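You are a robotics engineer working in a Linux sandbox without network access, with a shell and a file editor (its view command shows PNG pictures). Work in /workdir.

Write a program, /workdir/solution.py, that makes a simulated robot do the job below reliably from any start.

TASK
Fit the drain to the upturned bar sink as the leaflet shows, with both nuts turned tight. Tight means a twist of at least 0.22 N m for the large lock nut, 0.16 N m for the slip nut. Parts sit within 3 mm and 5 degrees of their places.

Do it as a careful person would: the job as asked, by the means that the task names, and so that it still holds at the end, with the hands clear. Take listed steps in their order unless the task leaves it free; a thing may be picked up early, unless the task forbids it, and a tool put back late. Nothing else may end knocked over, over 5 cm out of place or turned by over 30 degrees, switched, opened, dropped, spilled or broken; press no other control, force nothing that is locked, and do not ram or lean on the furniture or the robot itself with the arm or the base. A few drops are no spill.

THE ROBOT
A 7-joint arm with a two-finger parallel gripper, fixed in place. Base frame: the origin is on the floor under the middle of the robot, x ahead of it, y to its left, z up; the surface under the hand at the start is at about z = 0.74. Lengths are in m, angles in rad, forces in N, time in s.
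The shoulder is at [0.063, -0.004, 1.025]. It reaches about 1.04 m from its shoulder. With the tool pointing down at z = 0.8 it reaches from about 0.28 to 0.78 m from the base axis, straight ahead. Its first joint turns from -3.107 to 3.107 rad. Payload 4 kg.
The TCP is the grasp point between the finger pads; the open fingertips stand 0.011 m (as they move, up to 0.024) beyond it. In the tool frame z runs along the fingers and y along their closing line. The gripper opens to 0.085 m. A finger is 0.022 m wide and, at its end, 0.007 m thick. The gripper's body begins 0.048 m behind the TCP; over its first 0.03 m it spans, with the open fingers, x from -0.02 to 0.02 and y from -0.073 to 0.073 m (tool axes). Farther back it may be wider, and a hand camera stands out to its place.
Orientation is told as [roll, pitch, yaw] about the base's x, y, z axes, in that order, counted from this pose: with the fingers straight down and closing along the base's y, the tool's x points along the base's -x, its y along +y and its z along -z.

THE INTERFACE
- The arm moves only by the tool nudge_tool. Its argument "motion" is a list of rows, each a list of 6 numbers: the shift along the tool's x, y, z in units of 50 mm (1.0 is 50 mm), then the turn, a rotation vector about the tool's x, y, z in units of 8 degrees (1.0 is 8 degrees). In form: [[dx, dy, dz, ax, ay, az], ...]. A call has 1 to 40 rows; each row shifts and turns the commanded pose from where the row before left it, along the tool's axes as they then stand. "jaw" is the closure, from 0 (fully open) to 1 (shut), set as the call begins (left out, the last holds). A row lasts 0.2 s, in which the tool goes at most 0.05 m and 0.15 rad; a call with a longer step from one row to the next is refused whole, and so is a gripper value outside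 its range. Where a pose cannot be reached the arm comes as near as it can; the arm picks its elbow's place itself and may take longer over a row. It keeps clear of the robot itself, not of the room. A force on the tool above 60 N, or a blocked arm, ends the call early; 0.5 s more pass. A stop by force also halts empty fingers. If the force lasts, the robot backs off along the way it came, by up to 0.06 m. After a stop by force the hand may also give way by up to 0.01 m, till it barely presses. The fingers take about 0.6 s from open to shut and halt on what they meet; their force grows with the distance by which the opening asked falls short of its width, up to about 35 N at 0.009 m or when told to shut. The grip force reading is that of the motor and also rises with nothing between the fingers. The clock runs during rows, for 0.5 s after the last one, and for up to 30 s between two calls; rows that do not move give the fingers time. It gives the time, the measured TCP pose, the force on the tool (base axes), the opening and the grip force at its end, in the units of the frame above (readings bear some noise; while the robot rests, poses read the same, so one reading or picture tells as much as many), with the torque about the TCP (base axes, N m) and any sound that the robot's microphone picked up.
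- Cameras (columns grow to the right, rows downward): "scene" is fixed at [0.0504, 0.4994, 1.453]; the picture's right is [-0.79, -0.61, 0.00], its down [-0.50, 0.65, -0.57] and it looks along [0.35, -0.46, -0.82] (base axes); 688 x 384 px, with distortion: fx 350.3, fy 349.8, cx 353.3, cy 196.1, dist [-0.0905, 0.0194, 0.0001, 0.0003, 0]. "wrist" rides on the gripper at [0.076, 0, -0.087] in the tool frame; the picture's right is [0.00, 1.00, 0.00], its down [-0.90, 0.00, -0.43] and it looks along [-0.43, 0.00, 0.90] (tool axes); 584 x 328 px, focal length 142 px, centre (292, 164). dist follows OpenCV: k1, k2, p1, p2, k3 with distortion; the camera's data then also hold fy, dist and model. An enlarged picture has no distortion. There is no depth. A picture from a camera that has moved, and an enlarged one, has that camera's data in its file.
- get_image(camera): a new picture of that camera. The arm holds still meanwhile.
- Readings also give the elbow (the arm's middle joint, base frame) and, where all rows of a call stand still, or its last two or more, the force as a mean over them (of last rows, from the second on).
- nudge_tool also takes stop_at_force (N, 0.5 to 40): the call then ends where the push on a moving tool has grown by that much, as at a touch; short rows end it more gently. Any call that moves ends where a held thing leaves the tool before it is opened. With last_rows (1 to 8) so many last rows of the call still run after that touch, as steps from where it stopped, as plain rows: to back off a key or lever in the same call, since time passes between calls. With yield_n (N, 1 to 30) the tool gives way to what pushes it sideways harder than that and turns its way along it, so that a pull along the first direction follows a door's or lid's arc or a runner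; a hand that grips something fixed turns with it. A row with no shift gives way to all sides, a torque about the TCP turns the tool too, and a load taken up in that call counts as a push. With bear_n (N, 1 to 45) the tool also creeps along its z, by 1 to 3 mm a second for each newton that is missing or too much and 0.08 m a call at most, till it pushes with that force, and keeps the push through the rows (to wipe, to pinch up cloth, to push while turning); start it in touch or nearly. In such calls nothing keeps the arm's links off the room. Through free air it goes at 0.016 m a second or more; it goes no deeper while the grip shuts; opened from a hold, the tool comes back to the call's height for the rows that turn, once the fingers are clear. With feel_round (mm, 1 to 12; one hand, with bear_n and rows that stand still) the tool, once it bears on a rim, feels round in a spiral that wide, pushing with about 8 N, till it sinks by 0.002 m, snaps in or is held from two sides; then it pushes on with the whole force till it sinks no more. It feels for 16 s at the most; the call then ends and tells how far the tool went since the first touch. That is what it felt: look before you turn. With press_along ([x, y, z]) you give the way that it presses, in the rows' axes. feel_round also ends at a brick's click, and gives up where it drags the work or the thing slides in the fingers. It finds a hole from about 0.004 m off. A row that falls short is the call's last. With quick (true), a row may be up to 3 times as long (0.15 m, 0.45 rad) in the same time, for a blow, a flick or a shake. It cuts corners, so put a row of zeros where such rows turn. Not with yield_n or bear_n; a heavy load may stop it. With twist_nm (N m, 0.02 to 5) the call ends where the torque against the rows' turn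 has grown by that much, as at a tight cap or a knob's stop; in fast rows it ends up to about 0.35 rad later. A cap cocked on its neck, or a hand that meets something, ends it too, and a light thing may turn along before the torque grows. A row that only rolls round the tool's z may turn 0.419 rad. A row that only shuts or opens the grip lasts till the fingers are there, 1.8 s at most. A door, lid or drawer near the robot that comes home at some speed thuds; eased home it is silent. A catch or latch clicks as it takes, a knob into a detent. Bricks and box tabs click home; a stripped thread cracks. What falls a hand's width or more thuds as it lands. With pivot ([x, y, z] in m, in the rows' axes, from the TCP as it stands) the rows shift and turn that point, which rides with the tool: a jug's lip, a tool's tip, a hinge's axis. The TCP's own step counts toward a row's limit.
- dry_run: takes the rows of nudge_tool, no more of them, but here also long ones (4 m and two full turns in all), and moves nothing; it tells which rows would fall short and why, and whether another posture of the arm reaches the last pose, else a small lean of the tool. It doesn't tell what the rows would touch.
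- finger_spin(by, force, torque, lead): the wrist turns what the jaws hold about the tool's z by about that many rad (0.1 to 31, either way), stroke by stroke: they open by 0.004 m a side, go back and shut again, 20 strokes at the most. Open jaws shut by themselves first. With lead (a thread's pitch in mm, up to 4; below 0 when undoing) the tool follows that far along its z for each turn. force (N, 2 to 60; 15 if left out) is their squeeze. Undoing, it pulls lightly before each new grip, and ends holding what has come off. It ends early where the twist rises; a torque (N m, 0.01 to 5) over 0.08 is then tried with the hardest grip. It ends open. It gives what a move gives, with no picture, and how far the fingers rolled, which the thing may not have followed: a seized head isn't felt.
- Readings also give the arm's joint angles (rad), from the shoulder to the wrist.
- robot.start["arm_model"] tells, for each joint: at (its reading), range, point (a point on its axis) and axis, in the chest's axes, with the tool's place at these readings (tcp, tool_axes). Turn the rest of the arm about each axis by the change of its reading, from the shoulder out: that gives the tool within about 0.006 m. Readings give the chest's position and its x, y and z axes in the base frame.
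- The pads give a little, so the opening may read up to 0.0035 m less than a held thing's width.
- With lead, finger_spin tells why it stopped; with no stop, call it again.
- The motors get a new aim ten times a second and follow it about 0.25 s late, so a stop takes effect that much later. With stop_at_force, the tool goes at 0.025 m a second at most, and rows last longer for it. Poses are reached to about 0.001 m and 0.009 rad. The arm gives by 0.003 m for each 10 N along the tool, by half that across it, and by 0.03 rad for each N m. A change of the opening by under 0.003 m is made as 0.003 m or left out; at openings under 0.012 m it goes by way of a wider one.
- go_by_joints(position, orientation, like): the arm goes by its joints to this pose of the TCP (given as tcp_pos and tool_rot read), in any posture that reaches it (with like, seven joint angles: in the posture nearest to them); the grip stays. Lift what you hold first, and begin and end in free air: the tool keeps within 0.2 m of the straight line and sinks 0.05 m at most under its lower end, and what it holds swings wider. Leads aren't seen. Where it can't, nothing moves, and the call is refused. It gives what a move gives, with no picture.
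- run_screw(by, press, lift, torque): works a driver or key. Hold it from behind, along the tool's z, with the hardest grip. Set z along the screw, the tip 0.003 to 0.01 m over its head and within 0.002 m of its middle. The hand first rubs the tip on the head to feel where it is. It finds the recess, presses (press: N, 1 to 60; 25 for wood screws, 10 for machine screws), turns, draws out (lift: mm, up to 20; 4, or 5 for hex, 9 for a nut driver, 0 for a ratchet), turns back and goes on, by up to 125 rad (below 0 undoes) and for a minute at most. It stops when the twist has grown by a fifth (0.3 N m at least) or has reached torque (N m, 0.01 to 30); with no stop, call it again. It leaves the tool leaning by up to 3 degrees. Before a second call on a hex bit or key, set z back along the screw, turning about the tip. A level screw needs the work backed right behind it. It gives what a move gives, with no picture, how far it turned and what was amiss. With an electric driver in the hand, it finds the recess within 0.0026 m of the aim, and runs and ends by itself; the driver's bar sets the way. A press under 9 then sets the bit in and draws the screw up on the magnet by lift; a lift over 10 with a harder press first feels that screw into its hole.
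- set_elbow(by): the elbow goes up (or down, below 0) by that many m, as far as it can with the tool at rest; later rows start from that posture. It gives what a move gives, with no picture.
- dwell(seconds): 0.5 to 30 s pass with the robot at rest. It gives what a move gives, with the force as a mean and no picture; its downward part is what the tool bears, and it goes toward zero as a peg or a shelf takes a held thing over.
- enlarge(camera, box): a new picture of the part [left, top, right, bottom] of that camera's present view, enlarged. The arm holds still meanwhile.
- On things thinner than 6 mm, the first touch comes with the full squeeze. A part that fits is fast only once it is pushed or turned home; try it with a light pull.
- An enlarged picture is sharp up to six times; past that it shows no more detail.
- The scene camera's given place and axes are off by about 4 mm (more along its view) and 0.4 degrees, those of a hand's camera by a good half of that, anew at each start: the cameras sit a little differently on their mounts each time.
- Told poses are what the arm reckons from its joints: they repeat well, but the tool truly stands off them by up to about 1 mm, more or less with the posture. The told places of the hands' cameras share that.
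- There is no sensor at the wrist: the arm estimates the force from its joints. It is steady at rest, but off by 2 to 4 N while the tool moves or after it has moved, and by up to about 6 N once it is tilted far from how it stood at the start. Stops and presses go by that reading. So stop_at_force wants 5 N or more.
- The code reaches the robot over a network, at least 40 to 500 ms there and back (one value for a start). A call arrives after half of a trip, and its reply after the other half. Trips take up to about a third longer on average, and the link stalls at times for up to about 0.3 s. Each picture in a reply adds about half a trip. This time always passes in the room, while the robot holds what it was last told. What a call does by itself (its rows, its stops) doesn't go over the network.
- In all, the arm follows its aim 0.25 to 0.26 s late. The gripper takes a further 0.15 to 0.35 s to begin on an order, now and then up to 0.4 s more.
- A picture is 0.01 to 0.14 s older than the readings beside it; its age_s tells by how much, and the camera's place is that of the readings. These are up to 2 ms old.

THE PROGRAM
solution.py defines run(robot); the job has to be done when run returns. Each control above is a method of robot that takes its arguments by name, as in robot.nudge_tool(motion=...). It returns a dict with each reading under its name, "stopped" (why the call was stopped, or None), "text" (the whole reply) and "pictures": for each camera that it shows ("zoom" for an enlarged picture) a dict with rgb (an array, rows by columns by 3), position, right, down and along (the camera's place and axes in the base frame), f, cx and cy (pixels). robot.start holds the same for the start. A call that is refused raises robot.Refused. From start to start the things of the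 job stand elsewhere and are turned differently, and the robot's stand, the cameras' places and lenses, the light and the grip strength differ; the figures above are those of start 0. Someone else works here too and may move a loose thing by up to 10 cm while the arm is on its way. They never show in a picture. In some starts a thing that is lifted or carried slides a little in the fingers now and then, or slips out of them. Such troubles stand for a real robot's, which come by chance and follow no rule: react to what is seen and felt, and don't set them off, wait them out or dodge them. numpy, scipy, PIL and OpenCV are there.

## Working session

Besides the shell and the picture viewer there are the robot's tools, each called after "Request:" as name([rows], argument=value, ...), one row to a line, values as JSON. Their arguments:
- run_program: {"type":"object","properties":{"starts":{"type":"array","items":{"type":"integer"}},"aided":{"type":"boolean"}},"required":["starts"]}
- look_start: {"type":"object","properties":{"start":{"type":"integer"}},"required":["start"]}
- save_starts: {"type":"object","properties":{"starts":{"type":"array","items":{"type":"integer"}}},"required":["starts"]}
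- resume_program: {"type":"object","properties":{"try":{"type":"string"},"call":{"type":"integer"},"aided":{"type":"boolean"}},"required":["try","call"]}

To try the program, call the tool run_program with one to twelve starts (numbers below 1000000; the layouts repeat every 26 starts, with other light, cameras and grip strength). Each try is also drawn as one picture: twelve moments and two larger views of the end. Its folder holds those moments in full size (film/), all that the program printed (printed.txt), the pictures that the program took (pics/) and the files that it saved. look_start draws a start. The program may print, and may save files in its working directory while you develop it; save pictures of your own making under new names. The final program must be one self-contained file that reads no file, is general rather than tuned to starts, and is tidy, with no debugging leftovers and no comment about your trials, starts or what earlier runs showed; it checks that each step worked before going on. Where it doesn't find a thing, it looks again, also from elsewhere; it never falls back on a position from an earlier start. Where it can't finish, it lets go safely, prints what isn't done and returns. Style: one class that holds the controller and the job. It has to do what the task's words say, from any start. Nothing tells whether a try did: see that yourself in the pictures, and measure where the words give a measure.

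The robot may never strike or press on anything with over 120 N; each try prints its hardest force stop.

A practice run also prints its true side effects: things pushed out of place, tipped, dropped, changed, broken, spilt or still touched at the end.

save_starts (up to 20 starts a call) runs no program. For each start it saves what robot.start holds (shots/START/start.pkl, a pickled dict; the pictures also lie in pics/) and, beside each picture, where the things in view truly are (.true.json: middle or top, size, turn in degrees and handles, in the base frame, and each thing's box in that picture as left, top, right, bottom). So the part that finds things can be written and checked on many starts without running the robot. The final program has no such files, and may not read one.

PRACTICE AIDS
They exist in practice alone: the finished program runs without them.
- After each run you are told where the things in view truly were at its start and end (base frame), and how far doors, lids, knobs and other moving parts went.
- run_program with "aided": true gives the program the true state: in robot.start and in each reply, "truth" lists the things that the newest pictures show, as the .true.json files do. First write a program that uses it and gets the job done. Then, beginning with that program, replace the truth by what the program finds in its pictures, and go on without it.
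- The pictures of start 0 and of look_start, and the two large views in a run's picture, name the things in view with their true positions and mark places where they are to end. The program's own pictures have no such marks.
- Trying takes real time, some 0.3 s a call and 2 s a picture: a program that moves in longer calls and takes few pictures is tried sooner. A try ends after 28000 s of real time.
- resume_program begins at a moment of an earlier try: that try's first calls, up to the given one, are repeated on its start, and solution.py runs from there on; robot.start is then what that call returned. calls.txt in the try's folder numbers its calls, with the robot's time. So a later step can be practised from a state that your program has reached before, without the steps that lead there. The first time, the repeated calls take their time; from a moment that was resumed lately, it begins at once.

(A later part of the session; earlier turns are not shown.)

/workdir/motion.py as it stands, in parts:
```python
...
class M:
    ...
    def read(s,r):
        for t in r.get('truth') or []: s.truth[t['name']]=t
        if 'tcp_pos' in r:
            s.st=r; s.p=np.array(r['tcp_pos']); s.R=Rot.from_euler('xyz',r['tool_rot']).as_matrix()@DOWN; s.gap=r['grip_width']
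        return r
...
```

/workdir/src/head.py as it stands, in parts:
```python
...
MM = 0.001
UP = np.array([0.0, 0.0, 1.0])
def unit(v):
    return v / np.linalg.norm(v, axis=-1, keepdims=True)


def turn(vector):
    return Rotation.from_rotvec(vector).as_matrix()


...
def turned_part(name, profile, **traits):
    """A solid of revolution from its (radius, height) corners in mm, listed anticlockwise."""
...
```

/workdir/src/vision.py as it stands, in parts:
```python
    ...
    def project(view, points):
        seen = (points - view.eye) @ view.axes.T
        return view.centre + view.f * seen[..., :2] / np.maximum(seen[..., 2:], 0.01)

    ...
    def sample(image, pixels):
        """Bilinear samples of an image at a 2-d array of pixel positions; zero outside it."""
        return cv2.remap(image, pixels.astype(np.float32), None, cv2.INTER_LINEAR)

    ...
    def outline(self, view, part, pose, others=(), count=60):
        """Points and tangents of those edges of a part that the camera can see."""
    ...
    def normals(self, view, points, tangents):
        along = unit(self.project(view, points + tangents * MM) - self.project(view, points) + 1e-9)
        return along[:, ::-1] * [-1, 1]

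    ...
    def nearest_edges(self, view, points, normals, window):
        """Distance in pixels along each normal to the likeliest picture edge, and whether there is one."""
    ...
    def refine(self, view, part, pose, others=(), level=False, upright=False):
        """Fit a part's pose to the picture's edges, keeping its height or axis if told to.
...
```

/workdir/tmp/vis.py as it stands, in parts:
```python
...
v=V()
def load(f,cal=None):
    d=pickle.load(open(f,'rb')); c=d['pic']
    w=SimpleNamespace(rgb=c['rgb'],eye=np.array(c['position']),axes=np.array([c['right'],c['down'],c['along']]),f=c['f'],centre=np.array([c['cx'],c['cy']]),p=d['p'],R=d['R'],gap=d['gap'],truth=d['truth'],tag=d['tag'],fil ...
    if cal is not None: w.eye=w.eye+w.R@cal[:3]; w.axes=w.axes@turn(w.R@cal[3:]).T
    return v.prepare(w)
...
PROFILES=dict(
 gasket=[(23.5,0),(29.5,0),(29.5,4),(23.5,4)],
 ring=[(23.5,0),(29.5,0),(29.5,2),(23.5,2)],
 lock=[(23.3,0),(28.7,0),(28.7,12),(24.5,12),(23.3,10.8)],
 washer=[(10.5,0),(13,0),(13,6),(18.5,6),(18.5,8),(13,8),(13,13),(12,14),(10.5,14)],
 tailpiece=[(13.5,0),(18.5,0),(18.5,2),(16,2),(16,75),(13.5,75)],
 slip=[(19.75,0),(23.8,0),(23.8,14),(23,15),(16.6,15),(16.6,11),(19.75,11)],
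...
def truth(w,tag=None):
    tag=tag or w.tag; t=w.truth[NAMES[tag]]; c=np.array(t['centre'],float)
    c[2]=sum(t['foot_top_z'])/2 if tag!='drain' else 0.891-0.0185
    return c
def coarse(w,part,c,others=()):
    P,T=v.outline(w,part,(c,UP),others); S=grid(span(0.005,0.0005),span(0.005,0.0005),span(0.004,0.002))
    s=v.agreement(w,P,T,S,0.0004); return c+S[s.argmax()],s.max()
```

View /workdir/tmp/s1.png

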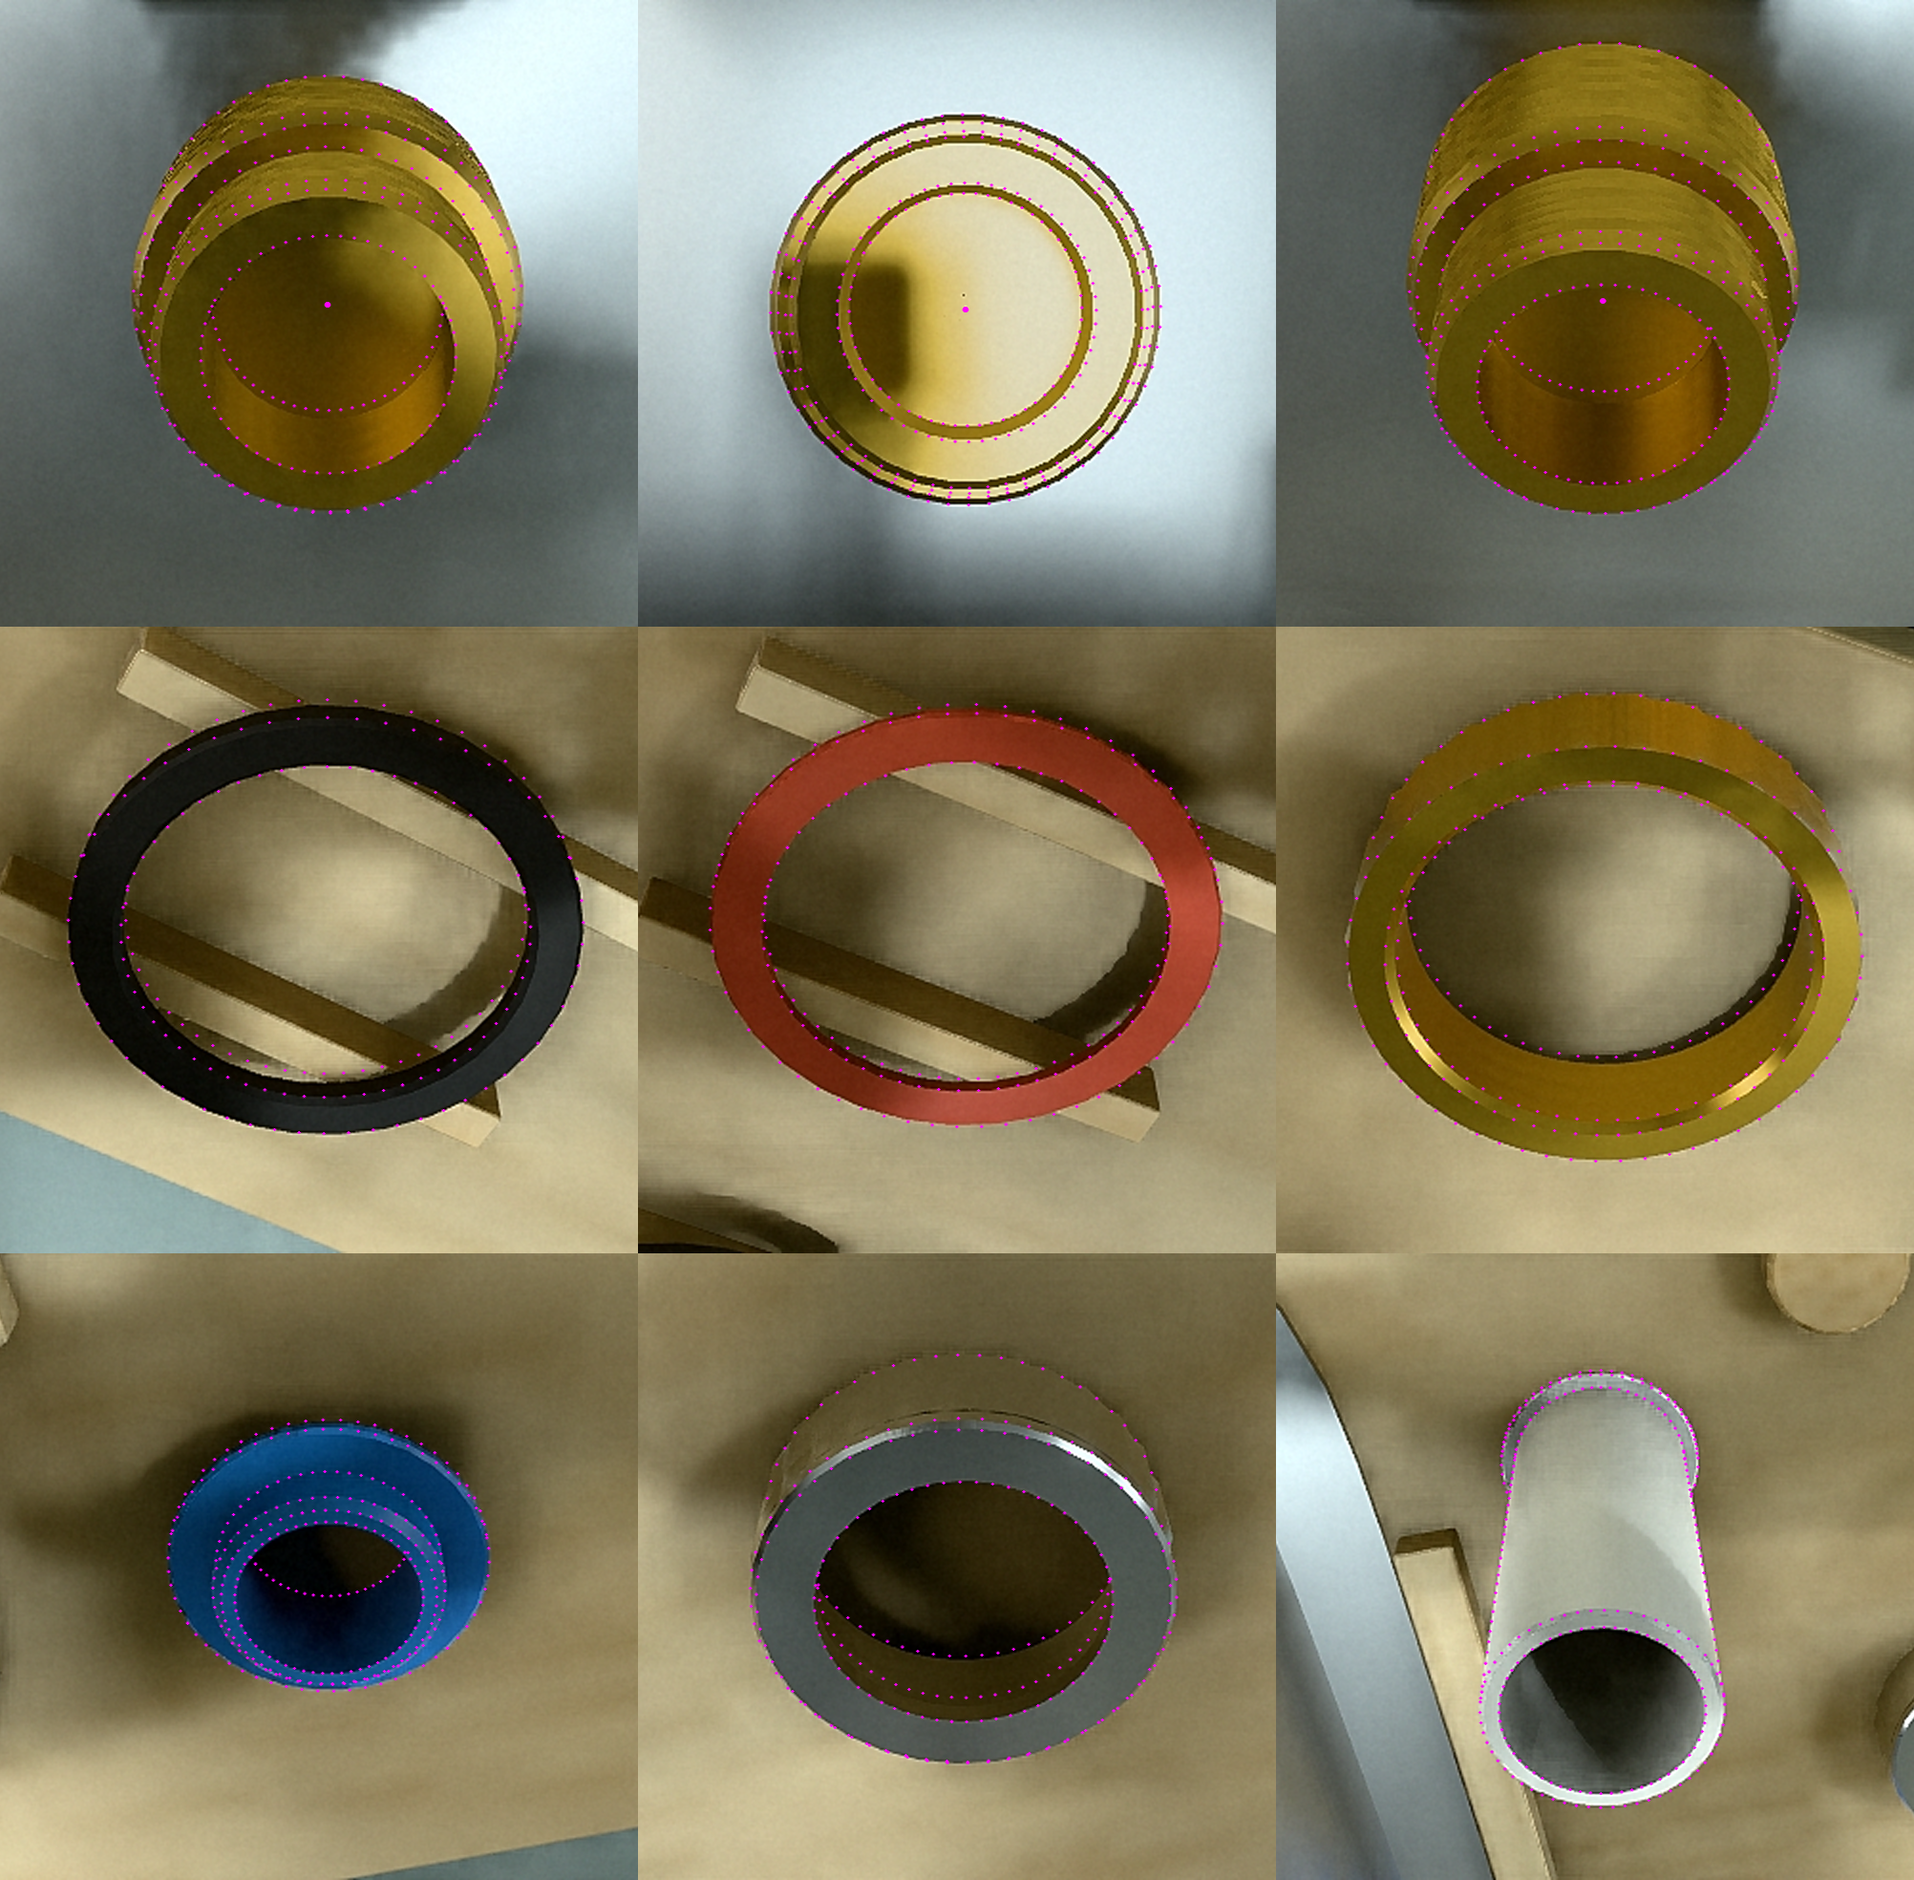

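```bash
cd /workdir/tmp && cat > t2.py <<'E'
from vis import *
import os
exec(open('prof.py').read()) if os.path.exists('prof.py') else None
files=sorted(glob.glob('../runs/019_start*/d_*.pkl'))+sorted(glob.glob('../runs/018_start22/d_*.pkl'))
out=[]
for tag in PROFILES:
    part=turned_part(tag,PROFILES[tag]); H=part.height*1e3; Rr=part.radius*1e3
    rs=np.arange(Rr-14,Rr+2,0.05); zs=np.arange(-2,H+2,0.05) if tag!='tailpiece' else np.r_[np.arange(-2,6,0.05),np.arange(70,77,0.05)]
    if tag=='drain': zs=np.r_[np.arange(-2,3,.05),np.arange(15,39,.05)]
    acc=np.zeros((len(zs),len(rs))); n=0
    for f in files:
        if not f.endswith('_%s.pkl'%tag): continue
        w=load(f); c=truth(w); c0,s=coarse(w,part,c); (c1,a),sh=v.refine(w,part,(c0,UP),upright=True)
        d=unit(c1-w.eye)
        if sh<0.3 or -d[2]>0.985: continue
        n+=1
        for ang in np.linspace(0,2*np.pi,48,endpoint=False):
            e=np.array([np.cos(ang),np.sin(ang),0]); P=c1+rs[None,:,None]*MM*e+(zs[:,None,None]-H/2)*MM*UP
            nn=v.normals(w,P[len(zs)//2,len(rs)//2][None],np.cross(UP,e)[None])[0]; px=v.project(w,P)
            g=np.linalg.norm(v.sample(w.gx,px)*nn[0]+v.sample(w.gy,px)*nn[1],axis=2); acc+=np.sqrt(g)
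    acc-=cv2.GaussianBlur(acc,(0,0),14); acc=np.clip(acc/acc.max(),0,1)**0.6
    im=cv2.cvtColor((acc*255).astype(np.uint8),cv2.COLOR_GRAY2BGR)
    for r in range(int(rs[0])+1,int(rs[-1])+1):
        for z in range(-2,80):
            k=np.argmin(abs(zs-z))
            if abs(zs[k]-z)<0.03: cv2.circle(im,(int(np.argmin(abs(rs-r))),int(k)),1,(0,160,0) if r%5 and z%5 else (0,255,255),-1)
    for r,z in PROFILES[tag]: cv2.circle(im,(int(np.argmin(abs(rs-r))),int(np.argmin(abs(zs-z)))),3,(0,0,255),1)
    im=np.ascontiguousarray(im[::-1]); cv2.putText(im,'%s r0=%.1f n=%d'%(tag,rs[0],n),(4,14),0,0.45,(0,255,255),1); out.append(im)
def col(*a):
    im=np.vstack([np.pad(i[:,:320],((0,4),(0,324-i[:,:320].shape[1]),(0,0)),constant_values=80) for i in a]); return np.pad(im,((0,max(0,720-len(im))),(0,0),(0,0)))[:720]
im=np.hstack([col(out[0],out[1],out[2]),col(out[3],out[4]),col(out[5]),col(out[6])])
cv2.imwrite('s1.png',cv2.resize(im,None,fx=1.5,fy=1.5))
E
time python3 t2.py
```

```text
real	0m47.668s
user	0m48.216s
sys	0m2.926s
```

View /workdir/tmp/s1.png

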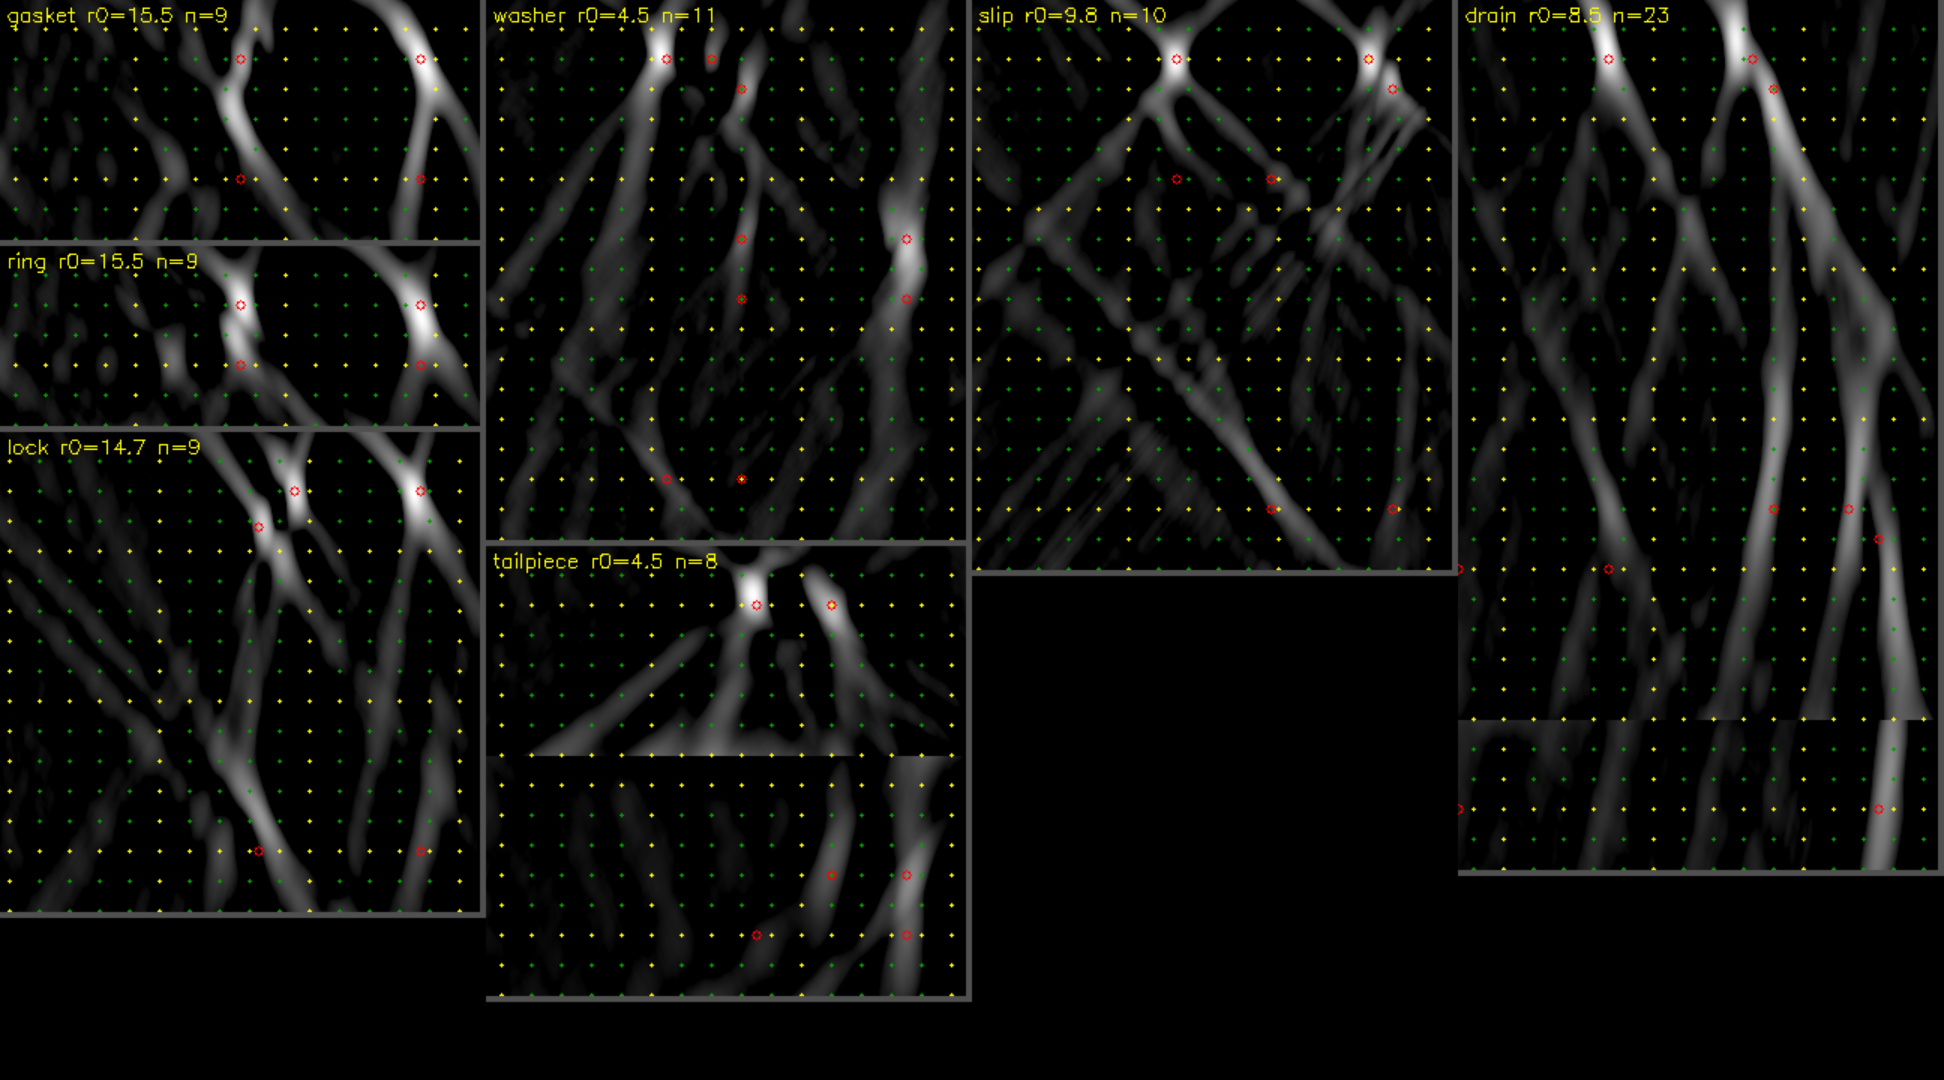

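```bash
cd /workdir/tmp && cat > prof.py <<'E'
PROFILES=dict(
 gasket=[(24.3,0),(28.7,0),(29.5,0.8),(29.5,3.2),(28.7,4),(24.3,4),(23.5,3.2),(23.5,0.8)],
 ring=[(23.5,0),(29.5,0),(29.5,2),(23.5,2)],
 lock=[(24.5,0),(28.7,0),(28.5,12),(24.4,12),(23.3,10.8),(23.3,1.2)],
 washer=[(10.4,0),(13,0),(13,6),(18.5,6),(18.5,8),(13,8),(13,13),(12,14),(10.4,14)],
 tailpiece=[(13.5,0),(18.5,0),(18.5,2),(16,2),(16,75),(13.5,75)],
 slip=[(19.75,0),(23.9,0),(23.9,14.2),(23,15),(16.6,15),(16.6,12.5),(19.75,12.5)],
 drain=[(13.4,0),(22.5,0),(22.5,20.8),(21.5,22),(19,22),(19,35.8),(17.8,37),(13.4,37),(13.4,19)])
E
cat > ba.py <<'E'
from vis import *
import scipy.sparse as sp, scipy.sparse.linalg as sl
exec(open('prof.py').read())
runs=sorted(glob.glob('../runs/019_start*'))+['../runs/018_start22']
views=[]
for ri,r in enumerate(runs):
    for f in sorted(glob.glob(r+'/d_*.pkl')):
        tag=f.split('_')[-1][:-4]
        if tag not in PROFILES: continue
        w=load(f); w.run=ri; w.eye0,w.axes0=w.eye.copy(),w.axes.copy(); part=turned_part(tag,PROFILES[tag]); w.c=truth(w)
        c0,s=coarse(w,part,w.c); (c1,a),sh=v.refine(w,part,(c0,UP),upright=True)
        if sh<0.35 or (tag=='slip' and -unit(c1-w.eye)[2]>0.985) or np.linalg.norm(c1-w.c)>0.006: print('skip',f); continue
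        w.off=c1-w.c; views.append(w)
idx={}; prior=[]; x=[]; x0=[]
def var(key,init,sig,mean=None):
    if key not in idx:
        idx[key]=np.arange(len(x),len(x)+len(init)); x.extend(init); x0.extend(init if mean is None else mean); prior.extend(np.broadcast_to(sig,len(init)))
    return idx[key]
for i,w in enumerate(views):
    var(('cal',w.run),[0]*6,[.002]*3+[.004]*3); var(('v',i),list(w.off),.0003,[0,0,0]); var(('o',w.run,w.tag,tuple(w.c)),[0]*3,[.0004,.0004,.00005])
for t,p in PROFILES.items():
    H=max(z for r,z in p)
    for k,(r,z) in enumerate(p): var((t,k),[r*MM,z*MM],[.0004,.00001 if z==H else .0004])
x=np.array(x,float); x0=np.array(x0,float); prior=np.array(prior)
for it,win in enumerate([.8,.8,.7,.6,.6,.5,.5,.45,.45]):
    prof={t:[tuple(x[idx[t,k]]*1e3) for k in range(len(p))] for t,p in PROFILES.items()}
    parts={t:turned_part(t,p) for t,p in prof.items()}
    for t in parts:
        if t=='tailpiece': parts[t].corners[3,0]=parts[t].corners[4,0]
    A=np.diag(1/prior**2); b=(x0-x)/prior**2; stat={}
    for i,w in enumerate(views):
        cal=x[idx['cal',w.run]]; w.eye=w.eye0+w.R@cal[:3]; w.axes=w.axes0@turn(w.R@cal[3:]).T
        ko=('o',w.run,w.tag,tuple(w.c)); c=w.c+x[idx['v',i]]+x[idx[ko]]; part=parts[w.tag]
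        P,T=v.outline(w,part,(c,UP),count=90); N=v.normals(w,P,T); pix=((c-w.eye)@w.axes[2])/w.f; W=max(win*MM/pix,2)
        miss,found=v.nearest_edges(w,P,N,W); px=v.project(w,P)
        S=np.stack([((v.project(w,P+d)-px)*N).sum(1) for d in np.eye(3)*1e-5],1)/1e-5
        rad=unit((P-c)*[1,1,0]); rz=np.stack([((P-c)*rad).sum(1),(P-c)[:,2]],1)
        k=np.linalg.norm(rz[:,None]-part.corners,axis=2).argmin(1); k[T[:,2]>.5]=4
        J=np.zeros((len(P),len(x))); J[:,idx['v',i]]=S; J[:,idx[ko]]=S
        J[:,idx['cal',w.run]]=-np.hstack([S@w.R,np.cross(P-w.eye,S)@w.R])
        for j in range(len(part.corners)):
            m=k==j; J[np.ix_(m,idx[w.tag,j])]=np.stack([(S*rad).sum(1),S[:,2]*(T[:,2]<.5)],1)[m]
            stat.setdefault((w.tag,j),[]).extend((found*(abs(miss)<1))[m])
        wt=found/(1+(miss/(.25*W))**2)/1.5**2; A+=(J.T*wt)@J; b+=(J.T*wt)@miss
    x+=np.linalg.solve(A,b)
cov=np.sqrt(np.diag(np.linalg.inv(A)))
for t,p in PROFILES.items():
    print(t)
    for k in range(len(p)): print('   ',p[k],np.round(x[idx[t,k]]*1e3,2),np.round(cov[idx[t,k]]*1e3,2),len(stat[t,k]),'%.2f'%np.mean(stat[t,k] or [0]))
for ri,r in enumerate(runs): print(r,np.round(x[idx['cal',ri]]*1e3,2))
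print('view rms',np.sqrt(np.mean([x[idx['v',i]]**2 for i in range(len(views))],0))*1e3)
for t in PROFILES: print(t,np.round(np.mean([x[idx['v',i]] for i,w in enumerate(views) if w.tag==t],0)*1e3,2),np.round(np.std([x[idx['v',i]] for i,w in enumerate(views) if w.tag==t],0)*1e3,2))
pickle.dump({r:x[idx['cal',ri]] for ri,r in enumerate(runs)},open('cal.pkl','wb'))
E
time python3 ba.py
```

```text
skip ../runs/019_start37/d_27_slip.pkl
skip ../runs/019_start37/d_28_slip.pkl
skip ../runs/019_start45/d_28_slip.pkl
skip ../runs/019_start45/d_29_slip.pkl
skip ../runs/019_start51/d_28_slip.pkl
skip ../runs/019_start51/d_29_slip.pkl
skip ../runs/018_start22/d_23_washer.pkl
skip ../runs/018_start22/d_24_washer.pkl
gasket
    (24.3, 0) [23.62  0.65] [0.03 0.07] 1091 0.96
    (28.7, 0) [28.7  0. ] [0.4 0.4] 0 0.00
    (29.5, 0.8) [29.4   0.47] [0.04 0.14] 295 1.00
    (29.5, 3.2) [29.5  3.2] [0.03 0.05] 1440 0.90
    (28.7, 4) [28.82  4.  ] [0.03 0.01] 1440 0.74
    (24.3, 4) [24.35  4.  ] [0.02 0.01] 1440 0.81
    (23.5, 3.2) [23.46  3.04] [0.02 0.06] 1440 0.71
    (23.5, 0.8) [23.61  0.68] [0.03 0.07] 1129 0.95
ring
    (23.5, 0) [23.58  0.45] [0.03 0.07] 1122 0.86
    (29.5, 0) [29.45  1.35] [0.03 0.08] 895 0.92
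    (29.5, 2) [29.35  1.99] [0.03 0.01] 1440 0.86
    (23.5, 2) [23.47  2.01] [0.02 0.01] 1440 0.93
lock
    (24.5, 0) [23.59  0.73] [0.06 0.12] 405 1.00
    (28.7, 0) [28.62 -0.03] [0.06 0.19] 313 0.62
    (28.5, 12) [28.5 12. ] [0.03 0.01] 1440 0.96
    (24.4, 12) [24.48 12.  ] [0.02 0.01] 1440 0.94
    (23.3, 10.8) [23.49 10.95] [0.02 0.04] 1440 0.96
    (23.3, 1.2) [23.49  0.91] [0.03 0.07] 1109 0.97
washer
    (10.4, 0) [10.39 -0.07] [0.03 0.07] 543 0.70
    (13, 0) [12.92  0.11] [0.26 0.3 ] 25 0.28
    (13, 6) [13.  6.] [0.4 0.4] 0 0.00
    (18.5, 6) [18.4   6.38] [0.04 0.09] 294 0.78
    (18.5, 8) [18.54  7.36] [0.02 0.04] 918 0.92
    (13, 8) [13.1   8.01] [0.04 0.08] 322 0.82
    (13, 13) [13.12 12.83] [0.02 0.04] 887 0.89
    (12, 14) [12. 14.] [0.02 0.01] 880 0.90
    (10.4, 14) [10.29 14.  ] [0.01 0.01] 880 1.00
tailpiece
    (13.5, 0) [13.43  0.13] [0.03 0.29] 601 0.95
    (18.5, 0) [18.36 -0.06] [0.07 0.17] 289 0.75
    (18.5, 2) [18.54  1.69] [0.04 0.11] 447 0.90
    (16, 2) [15.78  2.34] [0.05 0.14] 363 0.85
    (16, 75) [15.98 74.99] [0.02 0.01] 1980 0.82
    (13.5, 75) [13.39 75.01] [0.02 0.01] 1260 0.93
slip
    (19.75, 0) [19.44  1.01] [0.08 0.12] 323 0.94
    (23.9, 0) [23.68  0.4 ] [0.05 0.12] 397 0.54
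    (23.9, 14.2) [23.46 14.34] [0.02 0.03] 900 0.87
    (23, 15) [22.84 15.  ] [0.02 0.01] 900 0.97
    (16.6, 15) [16.39 15.  ] [0.02 0.01] 900 0.97
    (16.6, 12.5) [16.42 12.55] [0.04 0.07] 502 0.75
    (19.75, 12.5) [19.75 12.5 ] [0.4 0.4] 0 0.00
drain
    (13.4, 0) [13.5  -0.47] [0.06 0.21] 1434 0.11
    (22.5, 0) [22.95  0.6 ] [0.03 0.12] 820 0.92
    (22.5, 20.8) [22.96 19.04] [0.02 0.06] 2081 0.84
    (21.5, 22) [21.83 22.05] [0.02 0.05] 2013 0.90
    (19, 22) [18.99 22.78] [0.02 0.08] 889 0.94
    (19, 35.8) [18.98 34.86] [0.02 0.04] 2649 0.79
    (17.8, 37) [17.83 37.  ] [0.02 0.01] 2790 0.90
    (13.4, 37) [13.43 37.  ] [0.01 0.01] 2790 0.91
    (13.4, 19) [13.52 21.52] [0.02 0.09] 1729 0.72
../runs/019_start37 [-0.94 -2.42 -2.16 -2.03 -0.6   3.4 ]
../runs/019_start45 [ 0.55  0.31  0.43 -0.06  4.65  1.18]
../runs/019_start51 [ 0.25 -0.56 -1.29  1.57  0.96  1.62]
../runs/018_start22 [-0.44 -0.23 -0.4   0.03 -4.38 -2.24]
view rms [0.25323358 0.31845878 0.27247363]
gasket [ 0.   -0.06  0.03] [0.19 0.23 0.26]
ring [ 0.01 -0.06 -0.07] [0.19 0.24 0.17]
lock [ 0.01 -0.07  0.01] [0.14 0.23 0.18]
washer [-0.06  0.03 -0.07] [0.14 0.62 0.57]
tailpiece [-0.05  0.   -0.08] [0.17 0.16 0.21]
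slip [-0.04 -0.06 -0.01] [0.05 0.12 0.13]
drain [-0.01 -0.04 -0.02] [0.41 0.33 0.19]
real	0m21.244s
user	0m28.386s
sys	0m1.695s
```

```bash
cd /workdir/tmp && cat > prof.py <<'E'
PROFILES=dict(
 gasket=[(24.3,0),(28.7,0),(29.5,0.8),(29.5,3.2),(28.7,4),(24.3,4),(23.5,3.2),(23.5,0.8)],
 ring=[(23.5,0.3),(29.5,0.3),(29.4,2),(23.5,2)],
 lock=[(24.5,0),(28.7,0),(28.5,12),(24.5,12),(23.5,11),(23.5,1)],
 washer=[(10.3,0),(12,0),(13.1,1.2),(13.1,6),(18.5,6.3),(18.5,7.5),(18,8),(13.1,8),(13.1,12.8),(12,14),(10.3,14)],
 tailpiece=[(13.4,0),(18.5,0),(18.5,2),(16,2),(16,75),(13.4,75)],
 slip=[(20.5,0),(23.8,0),(23.5,14.3),(22.85,15),(16.4,15),(16.4,12.5),(19.5,12.5),(19.5,1)],
 drain=[(0,0),(23,0),(23,19),(21.8,22),(19,22),(19,35),(17.8,37),(13.4,37),(13.4,22),(0,22)])
E
sed -i 's/\[.8,.8,.7,.6,.6,.5,.5,.45,.45\]/[.8,.8,.7,.7,.6,.6,.6,.6,.5,.5,.5,.5,.45,.45]/' ba.py
sed -i "s/if sh<0.35 or/if sh<0.35 or ('37' in r and tag in('washer','tailpiece')) or/" ba.py
time python3 ba.py | grep -v skip
```

```text
<string>:12: RuntimeWarning: invalid value encountered in divide
<string>:43: RuntimeWarning: invalid value encountered in cast
<string>:78: RuntimeWarning: invalid value encountered in cast
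Traceback (most recent call last):
  File "/workdir/tmp/ba.py", line 34, in <module>
    P,T=v.outline(w,part,(c,UP),count=90); N=v.normals(w,P,T); pix=((c-w.eye)@w.axes[2])/w.f; W=max(win*MM/pix,2)
        ~~~~~~~~~^^^^^^^^^^^^^^^^^^^^^^^^
  File "<string>", line 99, in outline
  File "<string>", line 78, in within
IndexError: index -9223372036854775808 is out of bounds for axis 0 with size 1200

real	0m12.927s
user	0m13.161s
sys	0m1.422s
```

```bash
cd /workdir/tmp && sed -i 's/drain=\[(0,0)/drain=[(2,0)/; s/(0,22)\])/(2,22)])/' prof.py && time python3 ba.py | grep -v skip
```

```text
gasket
    (24.3, 0) [23.63  0.66] [0.03 0.07] 1090 0.96
    (28.7, 0) [28.7  0. ] [0.4 0.4] 0 0.00
    (29.5, 0.8) [29.42  0.49] [0.04 0.14] 302 1.00
    (29.5, 3.2) [29.51  3.22] [0.03 0.05] 1440 0.90
    (28.7, 4) [28.82  4.  ] [0.03 0.01] 1440 0.73
    (24.3, 4) [24.36  4.  ] [0.02 0.01] 1440 0.81
    (23.5, 3.2) [23.47  3.05] [0.02 0.06] 1440 0.71
    (23.5, 0.8) [23.62  0.69] [0.03 0.07] 1128 0.96
ring
    (23.5, 0.3) [23.62  0.42] [0.03 0.07] 1088 0.87
    (29.5, 0.3) [29.45  1.36] [0.03 0.09] 704 0.91
    (29.4, 2) [29.37  1.99] [0.03 0.01] 1440 0.87
    (23.5, 2) [23.49  2.01] [0.02 0.01] 1440 0.93
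lock
    (24.5, 0) [23.52  0.86] [0.03 0.07] 1104 0.97
    (28.7, 0) [28.6  -0.07] [0.06 0.19] 312 0.61
    (28.5, 12) [28.51 12.  ] [0.03 0.01] 1440 0.96
    (24.5, 12) [24.49 12.  ] [0.02 0.01] 1440 0.94
    (23.5, 11) [23.5  10.95] [0.02 0.04] 1440 0.96
    (23.5, 1) [23.51  0.9 ] [0.03 0.07] 1108 0.97
washer
    (10.3, 0) [10.38 -0.06] [0.03 0.07] 538 0.69
    (12, 0) [12.  0.] [0.4 0.4] 0 0.00
    (13.1, 1.2) [12.97  1.33] [0.27 0.3 ] 10 0.50
    (13.1, 6) [13.1  6. ] [0.4 0.4] 0 0.00
    (18.5, 6.3) [18.59  6.65] [0.02 0.06] 621 0.85
    (18.5, 7.5) [18.53  7.36] [0.02 0.05] 797 0.91
    (18, 8) [18.03  8.07] [0.02 0.04] 800 0.72
    (13.1, 8) [13.12  8.04] [0.04 0.08] 220 0.85
    (13.1, 12.8) [13.12 12.83] [0.02 0.04] 792 0.90
    (12, 14) [12. 14.] [0.02 0.01] 794 0.92
    (10.3, 14) [10.3 14. ] [0.01 0.01] 804 1.00
tailpiece
    (13.4, 0) [13.44  0.06] [0.04 0.32] 401 0.95
    (18.5, 0) [18.31 -0.16] [0.08 0.18] 252 0.75
    (18.5, 2) [18.53  1.63] [0.04 0.12] 395 0.89
    (16, 2) [15.66  2.28] [0.06 0.14] 323 0.85
    (16, 75) [15.98 74.99] [0.02 0.01] 1620 0.79
    (13.4, 75) [13.39 75.01] [0.02 0.01] 990 0.94
slip
    (20.5, 0) [19.5   0.94] [0.09 0.12] 319 0.95
    (23.8, 0) [23.71  0.43] [0.05 0.11] 407 0.55
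    (23.5, 14.3) [23.47 14.34] [0.02 0.03] 900 0.88
    (22.85, 15) [22.85 15.  ] [0.02 0.01] 900 0.97
    (16.4, 15) [16.39 15.  ] [0.02 0.01] 900 0.97
    (16.4, 12.5) [16.42 12.55] [0.04 0.07] 499 0.75
    (19.5, 12.5) [19.5 12.5] [0.4 0.4] 0 0.00
    (19.5, 1) [19.37  1.11] [0.08 0.12] 328 0.93
drain
    (2, 0) [ 1.91 -0.  ] [0.06 0.4 ] 526 0.12
    (23, 0) [22.96  0.58] [0.03 0.12] 821 0.92
    (23, 19) [22.98 18.88] [0.02 0.06] 2080 0.84
    (21.8, 22) [21.84 22.03] [0.02 0.05] 2019 0.90
    (19, 22) [19.   22.76] [0.02 0.08] 893 0.93
    (19, 35) [18.99 34.85] [0.02 0.04] 2653 0.79
    (17.8, 37) [17.84 37.  ] [0.02 0.01] 2790 0.90
    (13.4, 37) [13.44 37.  ] [0.01 0.01] 2790 0.91
    (13.4, 22) [13.49 21.84] [0.02 0.06] 1736 0.78
    (2, 22) [ 1.85 22.73] [0.03 0.1 ] 2743 0.09
../runs/019_start37 [-0.92 -2.19 -2.27 -1.37 -0.42  3.89]
../runs/019_start45 [ 0.57  0.3   0.38 -0.06  4.65  0.98]
../runs/019_start51 [ 0.27 -0.56 -1.34  1.6   0.98  1.51]
../runs/018_start22 [-0.4  -0.17 -0.44 -0.01 -4.48 -1.32]
view rms [0.26883671 0.31497556 0.27528846]
gasket [ 0.   -0.07  0.04] [0.19 0.23 0.26]
ring [ 0.01 -0.07 -0.07] [0.18 0.23 0.17]
lock [ 0.01 -0.08  0.02] [0.14 0.23 0.19]
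washer [-0.04  0.05 -0.1 ] [0.36 0.65 0.63]
tailpiece [-0.08  0.02 -0.08] [0.17 0.16 0.22]
slip [-0.06 -0.07 -0.01] [0.05 0.12 0.15]
drain [-0.01 -0.05 -0.02] [0.39 0.32 0.2 ]
real	0m23.486s
user	0m34.423s
sys	0m1.209s
```

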